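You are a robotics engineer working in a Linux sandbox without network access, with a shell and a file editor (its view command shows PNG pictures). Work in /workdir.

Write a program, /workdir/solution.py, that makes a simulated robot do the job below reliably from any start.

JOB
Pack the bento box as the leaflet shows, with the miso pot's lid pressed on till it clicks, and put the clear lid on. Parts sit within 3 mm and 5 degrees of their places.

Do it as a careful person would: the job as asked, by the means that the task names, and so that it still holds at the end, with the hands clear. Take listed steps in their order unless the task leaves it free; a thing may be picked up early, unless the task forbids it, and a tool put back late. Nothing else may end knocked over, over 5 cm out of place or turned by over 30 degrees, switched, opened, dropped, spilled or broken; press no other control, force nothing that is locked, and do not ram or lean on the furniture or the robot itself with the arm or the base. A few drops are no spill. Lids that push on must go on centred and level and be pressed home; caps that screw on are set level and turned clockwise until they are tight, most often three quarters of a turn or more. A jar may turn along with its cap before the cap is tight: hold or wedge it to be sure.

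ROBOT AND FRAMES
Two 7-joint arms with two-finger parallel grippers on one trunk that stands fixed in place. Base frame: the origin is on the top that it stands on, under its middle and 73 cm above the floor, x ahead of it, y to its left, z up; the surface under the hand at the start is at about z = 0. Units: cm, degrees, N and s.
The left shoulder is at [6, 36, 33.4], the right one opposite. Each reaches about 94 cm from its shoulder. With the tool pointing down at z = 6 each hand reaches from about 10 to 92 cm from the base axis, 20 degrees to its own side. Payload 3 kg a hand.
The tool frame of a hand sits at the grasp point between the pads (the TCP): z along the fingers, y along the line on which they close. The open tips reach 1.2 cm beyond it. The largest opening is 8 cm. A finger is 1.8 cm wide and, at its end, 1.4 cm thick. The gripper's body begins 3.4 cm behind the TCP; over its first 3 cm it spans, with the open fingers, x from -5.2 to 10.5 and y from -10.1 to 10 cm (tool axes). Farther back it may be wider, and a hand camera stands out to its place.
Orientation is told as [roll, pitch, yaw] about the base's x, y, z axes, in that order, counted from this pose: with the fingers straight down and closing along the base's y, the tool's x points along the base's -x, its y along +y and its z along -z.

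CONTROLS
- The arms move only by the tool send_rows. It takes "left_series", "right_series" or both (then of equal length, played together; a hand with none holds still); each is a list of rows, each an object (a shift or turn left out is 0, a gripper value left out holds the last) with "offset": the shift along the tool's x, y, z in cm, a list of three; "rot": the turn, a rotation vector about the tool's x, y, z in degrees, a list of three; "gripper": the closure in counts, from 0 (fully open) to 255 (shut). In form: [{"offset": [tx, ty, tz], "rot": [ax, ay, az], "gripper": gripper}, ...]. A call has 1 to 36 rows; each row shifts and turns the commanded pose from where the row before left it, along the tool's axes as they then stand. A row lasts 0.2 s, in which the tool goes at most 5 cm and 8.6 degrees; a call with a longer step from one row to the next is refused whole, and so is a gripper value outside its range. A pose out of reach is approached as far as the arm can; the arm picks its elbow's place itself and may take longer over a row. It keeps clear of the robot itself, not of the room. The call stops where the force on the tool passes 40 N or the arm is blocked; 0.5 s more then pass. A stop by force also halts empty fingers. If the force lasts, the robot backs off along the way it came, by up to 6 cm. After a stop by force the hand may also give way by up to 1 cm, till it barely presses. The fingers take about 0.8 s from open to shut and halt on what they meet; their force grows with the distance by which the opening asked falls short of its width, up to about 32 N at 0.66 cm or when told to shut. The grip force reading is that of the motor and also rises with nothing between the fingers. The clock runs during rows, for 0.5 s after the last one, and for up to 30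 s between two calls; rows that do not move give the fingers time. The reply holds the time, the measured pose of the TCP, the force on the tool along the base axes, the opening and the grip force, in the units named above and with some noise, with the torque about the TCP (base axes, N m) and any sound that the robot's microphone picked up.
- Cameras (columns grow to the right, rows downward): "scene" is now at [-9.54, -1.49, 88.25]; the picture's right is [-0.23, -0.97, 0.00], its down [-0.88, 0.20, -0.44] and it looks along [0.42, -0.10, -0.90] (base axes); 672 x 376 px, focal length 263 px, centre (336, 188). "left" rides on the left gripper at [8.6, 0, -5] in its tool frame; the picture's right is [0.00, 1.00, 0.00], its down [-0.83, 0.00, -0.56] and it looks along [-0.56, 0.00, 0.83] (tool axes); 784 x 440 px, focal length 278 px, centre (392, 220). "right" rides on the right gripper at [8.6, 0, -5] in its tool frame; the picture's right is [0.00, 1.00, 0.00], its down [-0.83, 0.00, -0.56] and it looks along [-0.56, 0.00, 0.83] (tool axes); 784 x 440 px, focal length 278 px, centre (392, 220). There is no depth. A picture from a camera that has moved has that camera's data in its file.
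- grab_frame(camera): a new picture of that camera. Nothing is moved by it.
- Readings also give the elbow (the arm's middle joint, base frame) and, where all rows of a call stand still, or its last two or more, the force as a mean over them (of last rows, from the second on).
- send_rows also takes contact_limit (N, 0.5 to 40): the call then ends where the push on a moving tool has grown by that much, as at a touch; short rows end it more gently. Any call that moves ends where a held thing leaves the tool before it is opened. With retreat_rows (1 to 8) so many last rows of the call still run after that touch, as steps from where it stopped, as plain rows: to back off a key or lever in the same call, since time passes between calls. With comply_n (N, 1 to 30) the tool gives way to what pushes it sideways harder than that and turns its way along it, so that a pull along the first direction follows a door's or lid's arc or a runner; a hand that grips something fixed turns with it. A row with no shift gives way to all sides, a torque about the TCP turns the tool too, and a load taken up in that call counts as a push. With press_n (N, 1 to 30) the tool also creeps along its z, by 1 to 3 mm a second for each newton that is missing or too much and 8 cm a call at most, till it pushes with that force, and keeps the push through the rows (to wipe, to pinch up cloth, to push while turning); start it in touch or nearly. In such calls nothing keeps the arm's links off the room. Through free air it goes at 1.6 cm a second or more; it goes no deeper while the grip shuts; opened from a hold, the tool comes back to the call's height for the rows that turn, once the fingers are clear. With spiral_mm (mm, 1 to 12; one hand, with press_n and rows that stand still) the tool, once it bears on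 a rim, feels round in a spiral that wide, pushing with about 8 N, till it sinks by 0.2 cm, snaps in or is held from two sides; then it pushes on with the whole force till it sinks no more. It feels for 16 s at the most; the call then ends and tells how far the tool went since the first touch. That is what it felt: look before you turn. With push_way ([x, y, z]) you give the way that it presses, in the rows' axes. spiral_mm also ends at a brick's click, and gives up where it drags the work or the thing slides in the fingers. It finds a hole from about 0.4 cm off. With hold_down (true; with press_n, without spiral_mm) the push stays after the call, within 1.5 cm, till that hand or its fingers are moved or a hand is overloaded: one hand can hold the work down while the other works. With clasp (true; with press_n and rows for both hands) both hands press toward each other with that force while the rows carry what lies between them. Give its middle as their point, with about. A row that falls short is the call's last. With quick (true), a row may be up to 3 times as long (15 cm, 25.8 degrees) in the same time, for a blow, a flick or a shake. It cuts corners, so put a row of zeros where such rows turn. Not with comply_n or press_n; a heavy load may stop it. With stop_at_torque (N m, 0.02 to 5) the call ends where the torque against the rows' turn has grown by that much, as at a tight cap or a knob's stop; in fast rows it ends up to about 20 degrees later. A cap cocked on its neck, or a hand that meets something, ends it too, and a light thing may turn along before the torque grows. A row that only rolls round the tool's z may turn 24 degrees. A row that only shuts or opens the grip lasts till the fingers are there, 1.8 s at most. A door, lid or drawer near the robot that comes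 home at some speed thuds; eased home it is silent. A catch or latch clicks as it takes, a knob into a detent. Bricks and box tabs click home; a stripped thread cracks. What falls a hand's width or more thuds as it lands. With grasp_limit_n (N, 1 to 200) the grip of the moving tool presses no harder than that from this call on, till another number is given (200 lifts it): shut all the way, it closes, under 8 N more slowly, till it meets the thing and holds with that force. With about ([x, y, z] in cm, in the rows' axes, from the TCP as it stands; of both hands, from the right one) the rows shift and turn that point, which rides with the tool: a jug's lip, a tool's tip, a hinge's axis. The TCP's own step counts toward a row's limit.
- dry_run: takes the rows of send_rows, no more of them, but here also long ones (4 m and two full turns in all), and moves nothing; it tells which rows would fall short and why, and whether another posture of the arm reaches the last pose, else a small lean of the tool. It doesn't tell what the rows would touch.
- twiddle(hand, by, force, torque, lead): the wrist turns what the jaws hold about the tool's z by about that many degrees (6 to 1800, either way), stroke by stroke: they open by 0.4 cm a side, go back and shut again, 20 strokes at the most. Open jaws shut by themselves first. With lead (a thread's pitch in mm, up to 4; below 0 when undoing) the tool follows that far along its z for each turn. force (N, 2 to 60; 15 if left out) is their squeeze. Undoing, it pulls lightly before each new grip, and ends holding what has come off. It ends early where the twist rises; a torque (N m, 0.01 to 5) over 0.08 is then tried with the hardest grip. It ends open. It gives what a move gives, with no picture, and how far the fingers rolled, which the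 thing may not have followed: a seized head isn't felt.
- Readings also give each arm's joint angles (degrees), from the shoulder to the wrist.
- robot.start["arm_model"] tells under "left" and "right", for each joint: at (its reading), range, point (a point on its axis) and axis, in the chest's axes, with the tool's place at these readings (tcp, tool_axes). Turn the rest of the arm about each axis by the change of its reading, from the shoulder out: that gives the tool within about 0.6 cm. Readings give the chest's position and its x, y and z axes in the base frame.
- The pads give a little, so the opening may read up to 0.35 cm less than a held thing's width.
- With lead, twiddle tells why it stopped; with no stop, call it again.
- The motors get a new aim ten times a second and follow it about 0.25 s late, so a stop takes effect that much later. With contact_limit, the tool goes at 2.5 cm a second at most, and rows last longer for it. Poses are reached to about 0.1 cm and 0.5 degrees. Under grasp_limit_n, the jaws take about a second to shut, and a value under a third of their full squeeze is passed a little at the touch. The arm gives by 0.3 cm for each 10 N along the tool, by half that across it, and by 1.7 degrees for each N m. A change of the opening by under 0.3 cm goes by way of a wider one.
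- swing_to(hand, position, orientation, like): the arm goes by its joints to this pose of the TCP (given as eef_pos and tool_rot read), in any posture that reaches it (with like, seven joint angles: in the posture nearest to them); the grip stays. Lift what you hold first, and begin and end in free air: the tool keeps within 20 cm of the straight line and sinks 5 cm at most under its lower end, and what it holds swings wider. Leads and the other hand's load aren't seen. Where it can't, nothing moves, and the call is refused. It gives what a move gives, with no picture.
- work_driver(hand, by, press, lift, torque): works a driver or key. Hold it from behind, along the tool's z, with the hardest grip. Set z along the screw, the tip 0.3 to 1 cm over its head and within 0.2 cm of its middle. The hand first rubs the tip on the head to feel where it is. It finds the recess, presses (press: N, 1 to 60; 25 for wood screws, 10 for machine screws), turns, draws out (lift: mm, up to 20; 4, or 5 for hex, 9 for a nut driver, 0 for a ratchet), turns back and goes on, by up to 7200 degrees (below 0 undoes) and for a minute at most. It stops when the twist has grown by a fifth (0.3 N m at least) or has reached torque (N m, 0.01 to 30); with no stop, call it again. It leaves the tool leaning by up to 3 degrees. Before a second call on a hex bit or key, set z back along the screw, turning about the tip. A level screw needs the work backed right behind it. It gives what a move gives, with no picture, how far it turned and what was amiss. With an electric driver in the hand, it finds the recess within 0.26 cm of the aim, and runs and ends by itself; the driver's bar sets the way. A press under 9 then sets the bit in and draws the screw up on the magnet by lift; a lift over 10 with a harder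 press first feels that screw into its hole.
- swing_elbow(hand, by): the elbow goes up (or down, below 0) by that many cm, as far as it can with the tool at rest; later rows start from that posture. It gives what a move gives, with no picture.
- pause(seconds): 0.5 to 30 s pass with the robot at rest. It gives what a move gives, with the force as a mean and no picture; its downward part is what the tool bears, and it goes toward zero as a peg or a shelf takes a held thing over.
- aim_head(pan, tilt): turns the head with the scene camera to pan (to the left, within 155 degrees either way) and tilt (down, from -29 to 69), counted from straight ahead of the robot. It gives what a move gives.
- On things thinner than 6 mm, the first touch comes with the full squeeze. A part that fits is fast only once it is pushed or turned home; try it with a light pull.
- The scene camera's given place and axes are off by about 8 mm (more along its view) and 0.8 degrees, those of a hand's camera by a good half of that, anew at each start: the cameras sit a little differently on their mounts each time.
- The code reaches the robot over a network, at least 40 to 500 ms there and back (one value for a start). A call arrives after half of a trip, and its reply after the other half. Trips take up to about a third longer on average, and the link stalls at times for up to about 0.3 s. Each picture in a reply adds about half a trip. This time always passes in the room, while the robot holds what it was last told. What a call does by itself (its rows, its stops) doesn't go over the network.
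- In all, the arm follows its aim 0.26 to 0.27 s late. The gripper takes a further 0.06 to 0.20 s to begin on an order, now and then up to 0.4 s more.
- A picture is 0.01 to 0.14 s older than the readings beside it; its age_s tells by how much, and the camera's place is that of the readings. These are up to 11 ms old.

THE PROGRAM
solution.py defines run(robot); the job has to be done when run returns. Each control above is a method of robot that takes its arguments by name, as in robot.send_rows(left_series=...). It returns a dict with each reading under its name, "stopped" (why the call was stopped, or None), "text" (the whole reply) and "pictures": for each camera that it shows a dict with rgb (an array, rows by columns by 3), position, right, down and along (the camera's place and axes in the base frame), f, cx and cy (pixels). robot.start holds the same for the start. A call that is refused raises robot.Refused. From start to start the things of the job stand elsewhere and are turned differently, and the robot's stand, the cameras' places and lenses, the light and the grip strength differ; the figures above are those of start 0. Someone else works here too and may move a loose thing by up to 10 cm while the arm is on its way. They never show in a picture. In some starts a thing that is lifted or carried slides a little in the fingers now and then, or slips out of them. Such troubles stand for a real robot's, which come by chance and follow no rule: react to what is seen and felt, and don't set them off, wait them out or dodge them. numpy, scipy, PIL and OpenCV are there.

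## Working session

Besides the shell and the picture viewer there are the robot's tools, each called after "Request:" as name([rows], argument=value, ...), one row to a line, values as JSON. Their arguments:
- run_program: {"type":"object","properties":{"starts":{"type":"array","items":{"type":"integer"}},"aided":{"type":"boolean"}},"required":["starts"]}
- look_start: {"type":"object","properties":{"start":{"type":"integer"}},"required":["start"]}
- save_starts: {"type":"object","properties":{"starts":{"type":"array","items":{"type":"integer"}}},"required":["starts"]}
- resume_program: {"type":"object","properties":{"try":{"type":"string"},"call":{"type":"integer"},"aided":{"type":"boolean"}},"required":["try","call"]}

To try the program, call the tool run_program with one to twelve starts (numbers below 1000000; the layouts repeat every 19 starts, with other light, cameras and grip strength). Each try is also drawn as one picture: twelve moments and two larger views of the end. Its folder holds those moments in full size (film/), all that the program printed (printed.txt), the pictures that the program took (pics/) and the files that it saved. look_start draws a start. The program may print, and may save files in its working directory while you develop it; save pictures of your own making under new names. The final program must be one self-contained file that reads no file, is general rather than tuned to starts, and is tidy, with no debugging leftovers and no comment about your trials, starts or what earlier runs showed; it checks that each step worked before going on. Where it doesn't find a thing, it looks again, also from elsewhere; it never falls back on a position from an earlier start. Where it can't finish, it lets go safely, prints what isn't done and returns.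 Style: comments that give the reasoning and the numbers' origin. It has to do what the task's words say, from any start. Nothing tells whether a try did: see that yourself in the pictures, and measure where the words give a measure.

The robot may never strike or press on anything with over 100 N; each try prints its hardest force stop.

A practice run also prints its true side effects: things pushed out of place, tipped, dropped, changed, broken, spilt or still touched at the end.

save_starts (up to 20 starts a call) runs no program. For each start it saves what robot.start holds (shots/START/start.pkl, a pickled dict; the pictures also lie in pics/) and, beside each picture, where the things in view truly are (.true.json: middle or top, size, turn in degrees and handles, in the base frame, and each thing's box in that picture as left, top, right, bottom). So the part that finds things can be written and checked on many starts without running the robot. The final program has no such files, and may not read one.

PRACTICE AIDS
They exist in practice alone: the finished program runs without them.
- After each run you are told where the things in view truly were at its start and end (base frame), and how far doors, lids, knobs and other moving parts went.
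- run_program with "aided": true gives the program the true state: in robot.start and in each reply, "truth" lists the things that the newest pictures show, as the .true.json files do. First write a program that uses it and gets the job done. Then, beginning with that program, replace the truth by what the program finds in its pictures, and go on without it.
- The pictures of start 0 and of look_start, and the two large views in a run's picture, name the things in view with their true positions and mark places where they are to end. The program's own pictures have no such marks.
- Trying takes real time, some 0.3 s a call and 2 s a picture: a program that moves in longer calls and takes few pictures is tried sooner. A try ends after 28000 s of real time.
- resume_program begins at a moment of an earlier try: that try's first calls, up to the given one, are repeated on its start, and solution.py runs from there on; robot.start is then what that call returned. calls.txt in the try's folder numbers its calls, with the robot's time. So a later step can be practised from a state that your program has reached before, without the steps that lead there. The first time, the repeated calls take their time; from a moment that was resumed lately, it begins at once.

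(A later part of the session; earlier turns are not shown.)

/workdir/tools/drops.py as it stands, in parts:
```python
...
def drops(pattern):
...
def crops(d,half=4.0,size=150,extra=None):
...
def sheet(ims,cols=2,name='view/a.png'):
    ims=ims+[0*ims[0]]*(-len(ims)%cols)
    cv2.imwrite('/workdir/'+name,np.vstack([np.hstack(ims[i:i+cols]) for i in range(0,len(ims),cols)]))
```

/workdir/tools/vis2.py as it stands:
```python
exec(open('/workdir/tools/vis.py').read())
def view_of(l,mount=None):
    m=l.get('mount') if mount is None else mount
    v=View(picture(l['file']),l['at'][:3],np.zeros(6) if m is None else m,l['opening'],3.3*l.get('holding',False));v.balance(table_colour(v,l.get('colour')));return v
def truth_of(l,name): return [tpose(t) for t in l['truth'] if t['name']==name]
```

Request:
run_program(starts=[42,43,44,45,46,47,48,49], aided=true)

```text
start 42: the program ran to its end; ended at 684 s after 438 calls; force stops 0; side effects: none; picture: runs/039_start42/film.png
truly, at the start (base frame, cm): bento box middle [31.0, -4.3, 2.4], turned -93.0 degrees; long divider middle [50.0, -36.4, 2.9], turned -85.0 degrees; short divider middle [46.4, -36.7, 2.9], turned -85.0 degrees; rice roll middle [40.7, 28.6, 2.3], turned -115.0 degrees; rice roll middle [37.9, 22.7, 2.3], turned -115.0 degrees; rice roll middle [35.2, 16.8, 2.3], turned -115.0 degrees; omelette slice middle [30.5, 26.1, 2.0], turned -115.0 degrees; omelette slice middle [27.8, 20.3, 2.0], turned -115.0 degrees; sushi roll middle [23.9, 29.2, 2.1], turned -115.0 degrees; sushi roll middle [21.1, 23.3, 2.1], turned -115.0 degrees; cherry tomato middle [26.7, 35.3, 2.1], turned -115.0 degrees; meatball middle [33.3, 32.2, 2.2], turned -115.0 degrees; green side cup middle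 [47.4, 5.9, 1.0], turned -79.0 degrees; orange side cup middle [48.4, -1.1, 1.0], turned -88.0 degrees; miso pot middle [44.6, -7.3, 1.3], turned -86.0 degrees; bento lid middle [29.3, -34.6, 1.7], turned -85.0 degrees
truly, at the end (base frame, cm): bento box middle [28.3, -13.2, 2.4], turned -84.0 degrees; long divider middle [28.3, -13.3, 2.4], turned -84.0 degrees; short divider middle [28.3, -13.3, 2.4], turned 6.0 degrees; rice roll middle [32.6, -10.5, 2.0], turned -84.0 degrees; rice roll middle [33.1, -6.2, 2.0], turned -75.0 degrees; rice roll middle [31.8, -2.8, 2.0], turned -80.0 degrees; omelette slice middle [23.4, -9.8, 1.7], turned -82.0 degrees; omelette slice middle [22.3, -4.1, 2.1], turned -100.0 degrees; sushi roll middle [24.5, -19.5, 1.8], turned -83.0 degrees; sushi roll middle [24.7, -12.0, 4.3], turned -101.0 degrees; cherry tomato middle [29.0, -5.7, 1.9], turned -56.0 degrees; meatball middle [25.8, 12.7, 1.4], turned -148.0 degrees; green side cup middle [46.9, 5.3, 1.0], turned -79.0 degrees; orange side cup middle [35.8, -18.7, 2.7], turned -84.0 degrees; miso pot middle [26.4, -22.4, 1.8], turned -80.0 degrees; bento lid middle [29.5, -38.1, 1.7], turned -84.0 degrees

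start 43: the program ran to its end; ended at 507 s after 333 calls; force stops 0; side effects: none; picture: runs/039_start43/film.png
truly, at the start (base frame, cm): bento box middle [26.1, -3.8, 2.4], turned -98.0 degrees; long divider middle [51.3, -34.8, 2.9], turned -81.0 degrees; short divider middle [47.7, -35.4, 2.9], turned -81.0 degrees; rice roll middle [33.4, 32.9, 2.3], turned -83.0 degrees; rice roll middle [34.1, 26.5, 2.3], turned -83.0 degrees; rice roll middle [34.9, 20.0, 2.3], turned -83.0 degrees; omelette slice middle [26.0, 25.5, 2.0], turned -83.0 degrees; omelette slice middle [26.8, 19.0, 2.0], turned -83.0 degrees; sushi roll middle [18.7, 24.6, 2.1], turned -83.0 degrees; sushi roll middle [19.5, 18.1, 2.1], turned -83.0 degrees; cherry tomato middle [17.9, 31.3, 2.1], turned -83.0 degrees; meatball middle [25.2, 32.1, 2.2], turned -83.0 degrees; green side cup middle [43.9, 8.4, 1.0], turned -115.0 degrees; orange side cup middle [41.9, -1.2, 1.0], turned -98.0 degrees; miso pot middle [43.3, -7.1, 1.3], turned -82.0 degrees; bento lid middle [26.5, -35.1, 1.7], turned -78.0 degrees
truly, at the end (base frame, cm): bento box middle [26.1, -3.8, 2.4], turned -98.0 degrees; long divider middle [30.6, -4.4, 1.9], turned -92.0 degrees; short divider middle [42.1, -13.4, 0.2], turned -49.0 degrees; rice roll middle [33.4, 32.9, 2.3], turned -83.0 degrees; rice roll middle [34.1, 26.5, 2.3], turned -83.0 degrees; rice roll middle [34.9, 20.0, 2.3], turned -83.0 degrees; omelette slice middle [23.1, 16.6, 2.4], turned 155.0 degrees; omelette slice middle [27.0, 12.5, 1.2], turned -57.0 degrees; sushi roll middle [22.1, 12.8, 1.8], turned -98.0 degrees; sushi roll middle [25.4, -2.0, 1.8], turned -99.0 degrees; cherry tomato middle [17.9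, 31.3, 2.1], turned -83.0 degrees; meatball middle [19.7, -11.2, 1.9], turned -156.0 degrees; green side cup middle [39.5, 3.2, 1.0], turned -94.0 degrees; orange side cup middle [39.9, -4.3, 1.0], turned -95.0 degrees; miso pot middle [43.3, -7.1, 1.3], turned -82.0 degrees; bento lid middle [30.1, -23.4, 4.4], turned -82.0 degrees

start 44: the program ran to its end; ended at 500 s after 315 calls; force stops 0; side effects: none; picture: runs/039_start44/film.png
truly, at the start (base frame, cm): bento box middle [30.4, -2.0, 2.4], turned -86.0 degrees; long divider middle [54.0, -33.3, 2.9], turned -121.0 degrees; short divider middle [50.9, -31.5, 2.9], turned -121.0 degrees; rice roll middle [38.4, 34.1, 2.3], turned -76.0 degrees; rice roll middle [40.0, 27.8, 2.3], turned -76.0 degrees; rice roll middle [41.6, 21.5, 2.3], turned -76.0 degrees; omelette slice middle [32.1, 25.8, 2.0], turned -76.0 degrees; omelette slice middle [33.7, 19.5, 2.0], turned -76.0 degrees; sushi roll middle [25.0, 24.0, 2.1], turned -76.0 degrees; sushi roll middle [26.6, 17.7, 2.1], turned -76.0 degrees; cherry tomato middle [23.3, 30.5, 2.1], turned -76.0 degrees; meatball middle [30.4, 32.3, 2.2], turned -76.0 degrees; green side cup middle [45.3, 8.2, 1.0], turned -96.0 degrees; orange side cup middle [46.7, -2.8, 1.0], turned -92.0 degrees; miso pot middle [46.9, -8.8, 1.3], turned -77.0 degrees; bento lid middle [27.1, -31.8, 1.7], turned -111.0 degrees
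truly, at the end (base frame, cm): bento box middle [30.4, -2.1, 2.4], turned -86.0 degrees; long divider middle [40.3, 15.3, 2.4], turned -167.0 degrees; short divider middle [46.6, -23.8, 0.2], turned -119.0 degrees; rice roll middle [38.4, 34.1, 2.3], turned -76.0 degrees; rice roll middle [40.0, 27.8, 2.3], turned -76.0 degrees; rice roll middle [36.0, 22.1, 2.3], turned -75.0 degrees; omelette slice middle [25.4, 15.2, 2.0], turned 91.0 degrees; sushi roll middle [25.0, 24.0, 2.1], turned -76.0 degrees; sushi roll middle [26.6, 18.5, 2.1], turned -91.0 degrees; cherry tomato middle [32.6, 8.2, 1.8], turned -94.0 degrees; meatball middle [28.2, 5.7, 1.8], turned 34.0 degrees; green side cup middle [29.1, -4.3, 1.5], turned -127.0 degrees; orange side cup middle [49.9, 21.6, 1.0], turned -68.0 degrees; miso pot middle [48.6, -10.8, 1.3], turned -81.0 degrees; bento lid middle [30.6, -5.6, 6.5], turned -89.0 degrees; pot lid middle [47.7, -13.7, 0.6], turned 91.0 degrees

start 45: the program ran to its end; ended at 631 s after 366 calls; force stops 0; side effects: none; picture: runs/039_start45/film.png
truly, at the start (base frame, cm): bento box middle [29.1, -3.8, 2.4], turned -94.0 degrees; long divider middle [43.0, -36.2, 2.9], turned -60.0 degrees; short divider middle [39.8, -38.0, 2.9], turned -60.0 degrees; rice roll middle [43.1, 32.9, 2.3], turned -76.0 degrees; rice roll middle [44.6, 26.5, 2.3], turned -76.0 degrees; rice roll middle [46.1, 20.2, 2.3], turned -76.0 degrees; omelette slice middle [36.6, 24.6, 2.0], turned -76.0 degrees; omelette slice middle [38.2, 18.3, 2.0], turned -76.0 degrees; sushi roll middle [29.6, 22.9, 2.1], turned -76.0 degrees; sushi roll middle [31.1, 16.6, 2.1], turned -76.0 degrees; cherry tomato middle [28.0, 29.4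, 2.1], turned -76.0 degrees; meatball middle [35.1, 31.1, 2.2], turned -76.0 degrees; green side cup middle [44.1, 6.0, 1.0], turned -101.0 degrees; orange side cup middle [50.1, -7.4, 1.0], turned -90.0 degrees; miso pot middle [42.4, -7.2, 1.3], turned -103.0 degrees; bento lid middle [23.1, -33.0, 1.7], turned -90.0 degrees
truly, at the end (base frame, cm): bento box middle [29.0, -3.9, 2.4], turned -94.0 degrees; long divider middle [33.7, -4.3, 2.6], turned -81.0 degrees; short divider middle [36.2, -32.3, 1.9], turned -90.0 degrees; rice roll middle [36.2, 9.7, 1.5], turned 96.0 degrees; rice roll middle [42.7, 10.9, 1.5], turned -136.0 degrees; rice roll middle [23.0, -2.9, 2.2], turned 9.0 degrees; omelette slice middle [31.4, 13.8, 2.0], turned -84.0 degrees; omelette slice middle [43.9, 20.2, 2.4], turned -116.0 degrees; sushi roll middle [29.6, 22.9, 2.1], turned -76.0 degrees; sushi roll middle [29.9, 17.8, 2.1], turned -68.0 degrees; cherry tomato middle [31.7, 10.3, 1.3], turned -81.0 degrees; meatball middle [35.1, 31.1, 2.2], turned -76.0 degrees; green side cup middle [40.2, -1.9, 2.2], turned -93.0 degrees; orange side cup middle [52.1, -8.1, 1.0], turned -90.0 degrees; miso pot middle [22.3, -13.2, 1.8], turned -119.0 degrees; bento lid middle [29.8, -9.5, 6.3], turned -94.0 degrees

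start 46: the program ran to its end; ended at 511 s after 334 calls; force stops 0; side effects: none; picture: runs/039_start46/film.png
truly, at the start (base frame, cm): bento box middle [27.6, -3.3, 2.4], turned -88.0 degrees; long divider middle [50.1, -37.2, 2.9], turned -87.0 degrees; short divider middle [46.5, -37.4, 2.9], turned -87.0 degrees; rice roll middle [38.2, 29.8, 2.3], turned -99.0 degrees; rice roll middle [37.2, 23.4, 2.3], turned -99.0 degrees; rice roll middle [36.2, 17.0, 2.3], turned -99.0 degrees; omelette slice middle [29.1, 24.7, 2.0], turned -99.0 degrees; omelette slice middle [28.1, 18.3, 2.0], turned -99.0 degrees; sushi roll middle [21.9, 25.8, 2.1], turned -99.0 degrees; sushi roll middle [20.8, 19.4, 2.1], turned -99.0 degrees; cherry tomato middle [22.9, 32.4, 2.1], turned -99.0 degrees; meatball middle [30.1, 31.3, 2.2], turned -99.0 degrees; green side cup middle [42.8, 7.2, 1.0], turned -77.0 degrees; orange side cup middle [42.9, -1.3, 1.0], turned -112.0 degrees; miso pot middle [48.7, -10.6, 1.3], turned -73.0 degrees; bento lid middle [30.0, -35.8, 1.7], turned -99.0 degrees
truly, at the end (base frame, cm): bento box middle [27.6, -3.3, 2.4], turned -88.0 degrees; long divider middle [40.8, -12.2, 0.2], turned -79.0 degrees; short divider middle [45.7, -33.8, 4.1], turned -78.0 degrees; rice roll middle [38.2, 29.8, 2.3], turned -99.0 degrees; rice roll middle [37.2, 23.4, 2.3], turned -99.0 degrees; rice roll middle [34.2, 10.7, 1.5], turned 12.0 degrees; omelette slice middle [29.3, 12.3, 2.0], turned -99.0 degrees; omelette slice middle [23.7, 12.6, 1.6], turned -86.0 degrees; sushi roll middle [21.7, 25.7, 2.1], turned -98.0 degrees; sushi roll middle [19.4, 18.6, 2.1], turned -173.0 degrees; cherry tomato middle [22.9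, 32.4, 2.1], turned -99.0 degrees; meatball middle [29.9, 31.3, 2.2], turned -99.0 degrees; green side cup middle [32.6, -2.5, 2.7], turned -84.0 degrees; orange side cup middle [40.3, 2.1, 1.0], turned -121.0 degrees; miso pot middle [44.2, -10.8, 1.3], turned -92.0 degrees; bento lid middle [29.9, -26.1, 4.3], turned -94.0 degrees

start 47: the program ran to its end; ended at 668 s after 367 calls; force stops 0; side effects: none; picture: runs/039_start47/film.png
truly, at the start (base frame, cm): bento box middle [29.4, -3.2, 2.4], turned -100.0 degrees; long divider middle [47.9, -37.8, 2.9], turned -64.0 degrees; short divider middle [44.7, -39.4, 2.9], turned -64.0 degrees; rice roll middle [41.3, 33.1, 2.3], turned -89.0 degrees; rice roll middle [41.4, 26.6, 2.3], turned -89.0 degrees; rice roll middle [41.5, 20.1, 2.3], turned -89.0 degrees; omelette slice middle [33.2, 26.5, 2.0], turned -89.0 degrees; omelette slice middle [33.3, 20.0, 2.0], turned -89.0 degrees; sushi roll middle [25.9, 26.4, 2.1], turned -89.0 degrees; sushi roll middle [26.0, 19.9, 2.1], turned -89.0 degrees; cherry tomato middle [25.8, 33.1, 2.1], turned -89.0 degrees; meatball middle [33.1, 33.2, 2.2], turned -89.0 degrees; green side cup middle [47.0, 7.6, 1.0], turned -98.0 degrees; orange side cup middle [49.1, -1.9, 1.0], turned -93.0 degrees; miso pot middle [47.6, -7.8, 1.3], turned -94.0 degrees; bento lid middle [24.2, -33.9, 1.7], turned -93.0 degrees
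truly, at the end (base frame, cm): bento box middle [29.3, -3.2, 2.4], turned -99.0 degrees; long divider middle [29.2, -3.2, 2.4], turned -99.0 degrees; short divider middle [29.3, -3.1, 2.4], turned -9.0 degrees; rice roll middle [34.4, -1.9, 2.0], turned -97.0 degrees; rice roll middle [34.8, 1.9, 2.0], turned -99.0 degrees; rice roll middle [35.6, 5.9, 2.0], turned -100.0 degrees; omelette slice middle [25.5, 1.1, 1.7], turned -100.0 degrees; omelette slice middle [26.2, 5.7, 1.7], turned -100.0 degrees; sushi roll middle [23.7, -8.2, 1.8], turned -100.0 degrees; sushi roll middle [24.4, -4.7, 1.8], turned -101.0 degrees; cherry tomato middle [32.9, -7.6, 2.2], turned 147.0 degrees; meatball middle [31.6, 0.5, 3.8], turned 55.0 degrees; green side cup middle [33.1, -7.3, 1.5], turned -63.0 degrees; orange side cup middle [39.5, -11.9, 2.2], turned -87.0 degrees; miso pot middle [26.0, -13.1, 1.8], turned -153.0 degrees; bento lid middle [29.0, -4.8, 5.9], turned -99.0 degrees

start 48: the program ran to its end; ended at 821 s after 445 calls; force stops 0; side effects: none; picture: runs/039_start48/film.png
truly, at the start (base frame, cm): bento box middle [29.0, 5.7, 2.4], turned -82.0 degrees; long divider middle [45.5, -22.6, 2.9], turned -84.0 degrees; short divider middle [42.0, -23.0, 2.9], turned -84.0 degrees; rice roll middle [35.6, 42.3, 2.3], turned -84.0 degrees; rice roll middle [36.2, 35.8, 2.3], turned -84.0 degrees; rice roll middle [36.9, 29.3, 2.3], turned -84.0 degrees; omelette slice middle [28.1, 34.9, 2.0], turned -84.0 degrees; omelette slice middle [28.8, 28.5, 2.0], turned -84.0 degrees; sushi roll middle [20.8, 34.2, 2.1], turned -84.0 degrees; sushi roll middle [21.5, 27.7, 2.1], turned -84.0 degrees; meatball middle [27.4, 41.6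, 2.2], turned -84.0 degrees; green side cup middle [46.4, 19.3, 1.0], turned -107.0 degrees; orange side cup middle [46.2, 10.1, 1.0], turned -85.0 degrees; miso pot middle [44.3, 2.8, 1.3], turned -92.0 degrees; bento lid middle [23.2, -26.7, 1.7], turned -96.0 degrees; pot lid middle [46.8, -3.1, 0.6], turned 120.0 degrees
truly, at the end (base frame, cm): bento box middle [29.0, 5.7, 2.4], turned -82.0 degrees; long divider middle [27.6, 5.5, 0.7], turned -103.0 degrees; short divider middle [29.6, 1.1, 1.1], turned -150.0 degrees; rice roll middle [34.1, 13.3, 2.2], turned 100.0 degrees; rice roll middle [32.4, 32.6, 2.3], turned -72.0 degrees; rice roll middle [36.3, 26.9, 2.3], turned -83.0 degrees; omelette slice middle [28.9, 27.1, 2.0], turned 145.0 degrees; omelette slice middle [28.2, 20.9, 1.6], turned 149.0 degrees; sushi roll middle [20.8, 34.2, 2.1], turned -84.0 degrees; sushi roll middle [34.1, 16.7, 2.0], turned -82.0 degrees; cherry tomato middle [38.8, 12.5, 1.4], turned 35.0 degrees; meatball middle [44.1, 14.3, 1.9], turned 91.0 degrees; green side cup middle [43.7, 14.4, 1.0], turned -137.0 degrees; orange side cup middle [41.2, 3.9, 2.2], turned -79.0 degrees; miso pot middle [44.3, 2.8, 1.3], turned -92.0 degrees; bento lid middle [28.8, 2.0, 6.3], turned -84.0 degrees

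start 49: the program ran to its end; ended at 587 s after 413 calls; force stops 0; side effects: none; picture: runs/039_start49/film.png
truly, at the start (base frame, cm): bento box middle [27.2, -4.5, 2.4], turned -98.0 degrees; long divider middle [48.3, -36.3, 2.9], turned -97.0 degrees; short divider middle [44.8, -35.9, 2.9], turned -97.0 degrees; rice roll middle [35.8, 29.8, 2.3], turned -93.0 degrees; rice roll middle [35.4, 23.3, 2.3], turned -93.0 degrees; rice roll middle [35.1, 16.8, 2.3], turned -93.0 degrees; omelette slice middle [27.2, 23.7, 2.0], turned -93.0 degrees; omelette slice middle [26.9, 17.2, 2.0], turned -93.0 degrees; sushi roll middle [19.9, 24.1, 2.1], turned -93.0 degrees; sushi roll middle [19.6, 17.6, 2.1], turned -93.0 degrees; cherry tomato middle [20.3, 30.8, 2.1], turned -93.0 degrees; meatball middle [27.6, 30.4, 2.2], turned -93.0 degrees; green side cup middle [49.6, 5.3, 1.0], turned -102.0 degrees; orange side cup middle [42.9, -1.8, 1.0], turned -83.0 degrees; miso pot middle [44.7, -9.5, 1.3], turned -59.0 degrees; bento lid middle [27.2, -37.6, 1.7], turned -90.0 degrees
truly, at the end (base frame, cm): bento box middle [27.2, -4.7, 2.4], turned -97.0 degrees; long divider middle [27.1, -4.7, 2.4], turned -97.0 degrees; short divider middle [27.1, -4.7, 2.4], turned -7.0 degrees; rice roll middle [32.0, -2.7, 2.0], turned -97.0 degrees; rice roll middle [33.2, 3.5, 2.0], turned -107.0 degrees; rice roll middle [31.1, 9.1, 1.5], turned -102.0 degrees; omelette slice middle [23.3, -0.5, 1.7], turned -98.0 degrees; omelette slice middle [24.8, 3.4, 1.7], turned -95.0 degrees; sushi roll middle [25.0, 9.7, 1.6], turned -7.0 degrees; sushi roll middle [21.3, 6.0, 1.8], turned -46.0 degrees; cherry tomato middle [33.8, -2.2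, 5.3], turned -96.0 degrees; meatball middle [29.5, -10.2, 1.9], turned -74.0 degrees; green side cup middle [33.6, -2.7, 4.5], turned -51.0 degrees; orange side cup middle [28.8, -14.3, 1.5], turned -48.0 degrees; miso pot middle [33.8, -7.2, 1.9], turned 83.0 degrees; bento lid middle [25.8, -5.5, 6.5], turned -99.0 degrees
```

```bash
cd /workdir; for r in runs/039_*; do echo $r $(grep -E "^leaflet" $r/notes.txt | cut -c1-70) $(grep -cE "DROP" $r/notes.txt); grep -E "gone|TROUBLE|   no |passed" $r/notes.txt | cut -c1-130; done
python3 - <<'E'
exec(open('/workdir/tools/drops.py').read())
D=drops('039_*')
print(len(D))
import collections
c=collections.defaultdict(list)
for d in D: c[d['name']].append(d['truth']['tilt'] if d['truth'] else -1)
for k,v in c.items(): print(k,sorted(v))
sheet([crops(d,15,200) for d in D if 'divider' in d['name']],cols=2)
E
```

```text
runs/039_start42 leaflet [ 54.66 -10.17 0. -91.29] 0.87 1.0606389 8
TROUBLE no find
runs/039_start43 leaflet [ 50.71 3.29 0. -86.62] 0.86 1.0872729 11
TROUBLE no find
runs/039_start44 leaflet [ 51.99 4.3 0. -90. ] 0.94 1.0621064 9
TROUBLE no find
TROUBLE no find
TROUBLE no find
TROUBLE the pot lid is out of reach
runs/039_start45 leaflet [ 55.4 -4.28 0. -90.36] 1.00 1.1121949 13
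TROUBLE the sushi roll is out of reach
TROUBLE the sushi roll is out of reach
runs/039_start46 leaflet [ 54.03 -3.75 0. -91.39] 1.00 1.0965633 12
TROUBLE no find
runs/039_start47 leaflet [ 54.61 -0.22 0. -91.61] 1.00 1.0965444 7
   no left [  24.16  -34.01    3.2  -182.9     0.      0.  ] [  29.26   -3.2     7.   -189.26    0.      0.  ] 12.35
runs/039_start48 leaflet [ 54.18 10.59 0. -90.01] 0.92 1.1141064 14
TROUBLE no find
TROUBLE no find
runs/039_start49 leaflet [ 54.97 -5.01 0. -90.68] 1.00 1.1297208 10
84
rice roll [0, 0, 0, 0, 0, 90, 90, 90, 135, 135, 180]
omelette slice [0, 0, 90, 90, 90, 90, 90, 90, 90, 180, 180]
orange side cup [0, 0, 0, 64, 79, 79]
meatball [0, 42, 57, 65, 66, 96, 97]
cherry tomato [0, 0, 77, 96, 103, 140]
sushi roll [0, 0, 0, 21, 71, 90, 180]
miso pot [0, 0, 0, 0, 0, 90]
pot lid [-1, -1, -1, -1, -1, -1, -1]
green side cup [0, 0, 17, 79, 79, 180]
long divider [4, 13, 14, 15, 91]
short divider [0, 88, 90, 90, 127]
bento lid [0, 2, 4, 4, 5, 11, 12]
```

View /workdir/view/a.png

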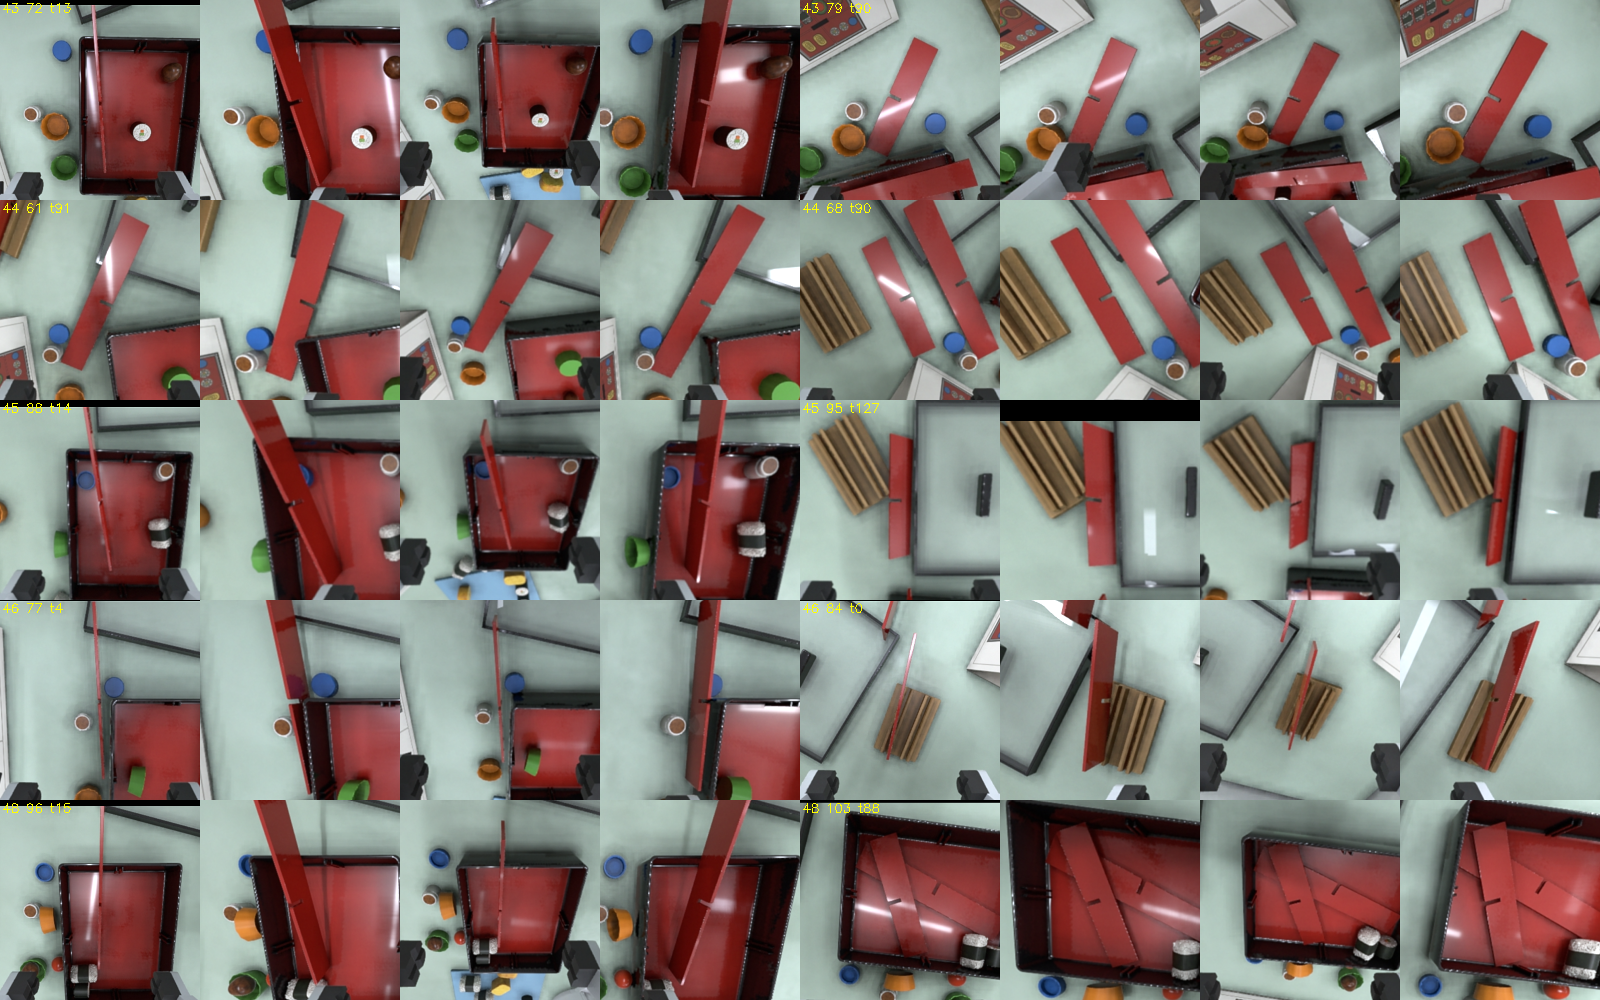

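```bash
cd /workdir; python3 - <<'E'
exec(open('/workdir/tools/drops.py').read())
D=drops('039_*')
S=[d for d in D if d['name'] in('sushi roll','miso pot','pot lid') or ('cup' in d['name'] and d['truth']['tilt']>10)]
S.sort(key=lambda d:d['name'])
sheet([crops(d,3.6,130) for d in S],cols=3)
E
```

```text
(no output)
```

View /workdir/view/a.png

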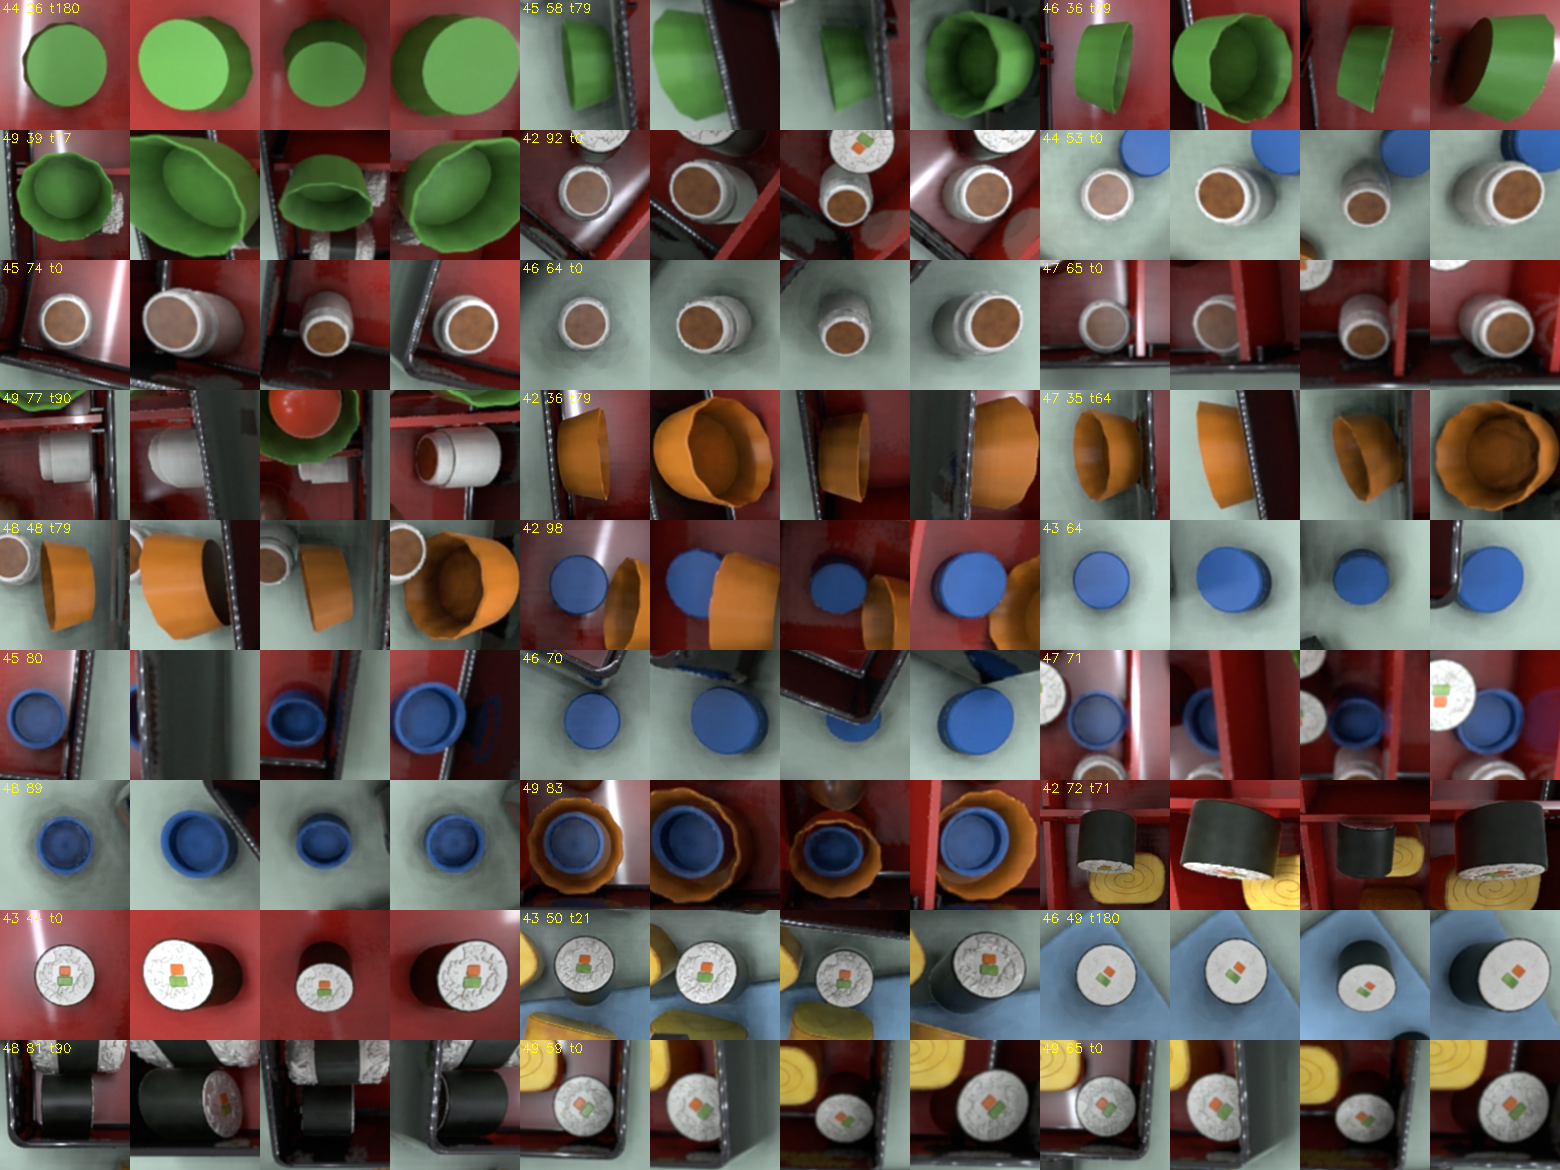

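```bash
cd /workdir; python3 - <<'E'
exec(open('/workdir/tools/drops.py').read())
D=drops('039_*')
S=[d for d in D if d['name'] in('rice roll','omelette slice')]
S.sort(key=lambda d:(d['name'],d['truth']['tilt']))
sheet([crops(d,3.6,130) for d in S],cols=3)
E
```

```text
(no output)
```

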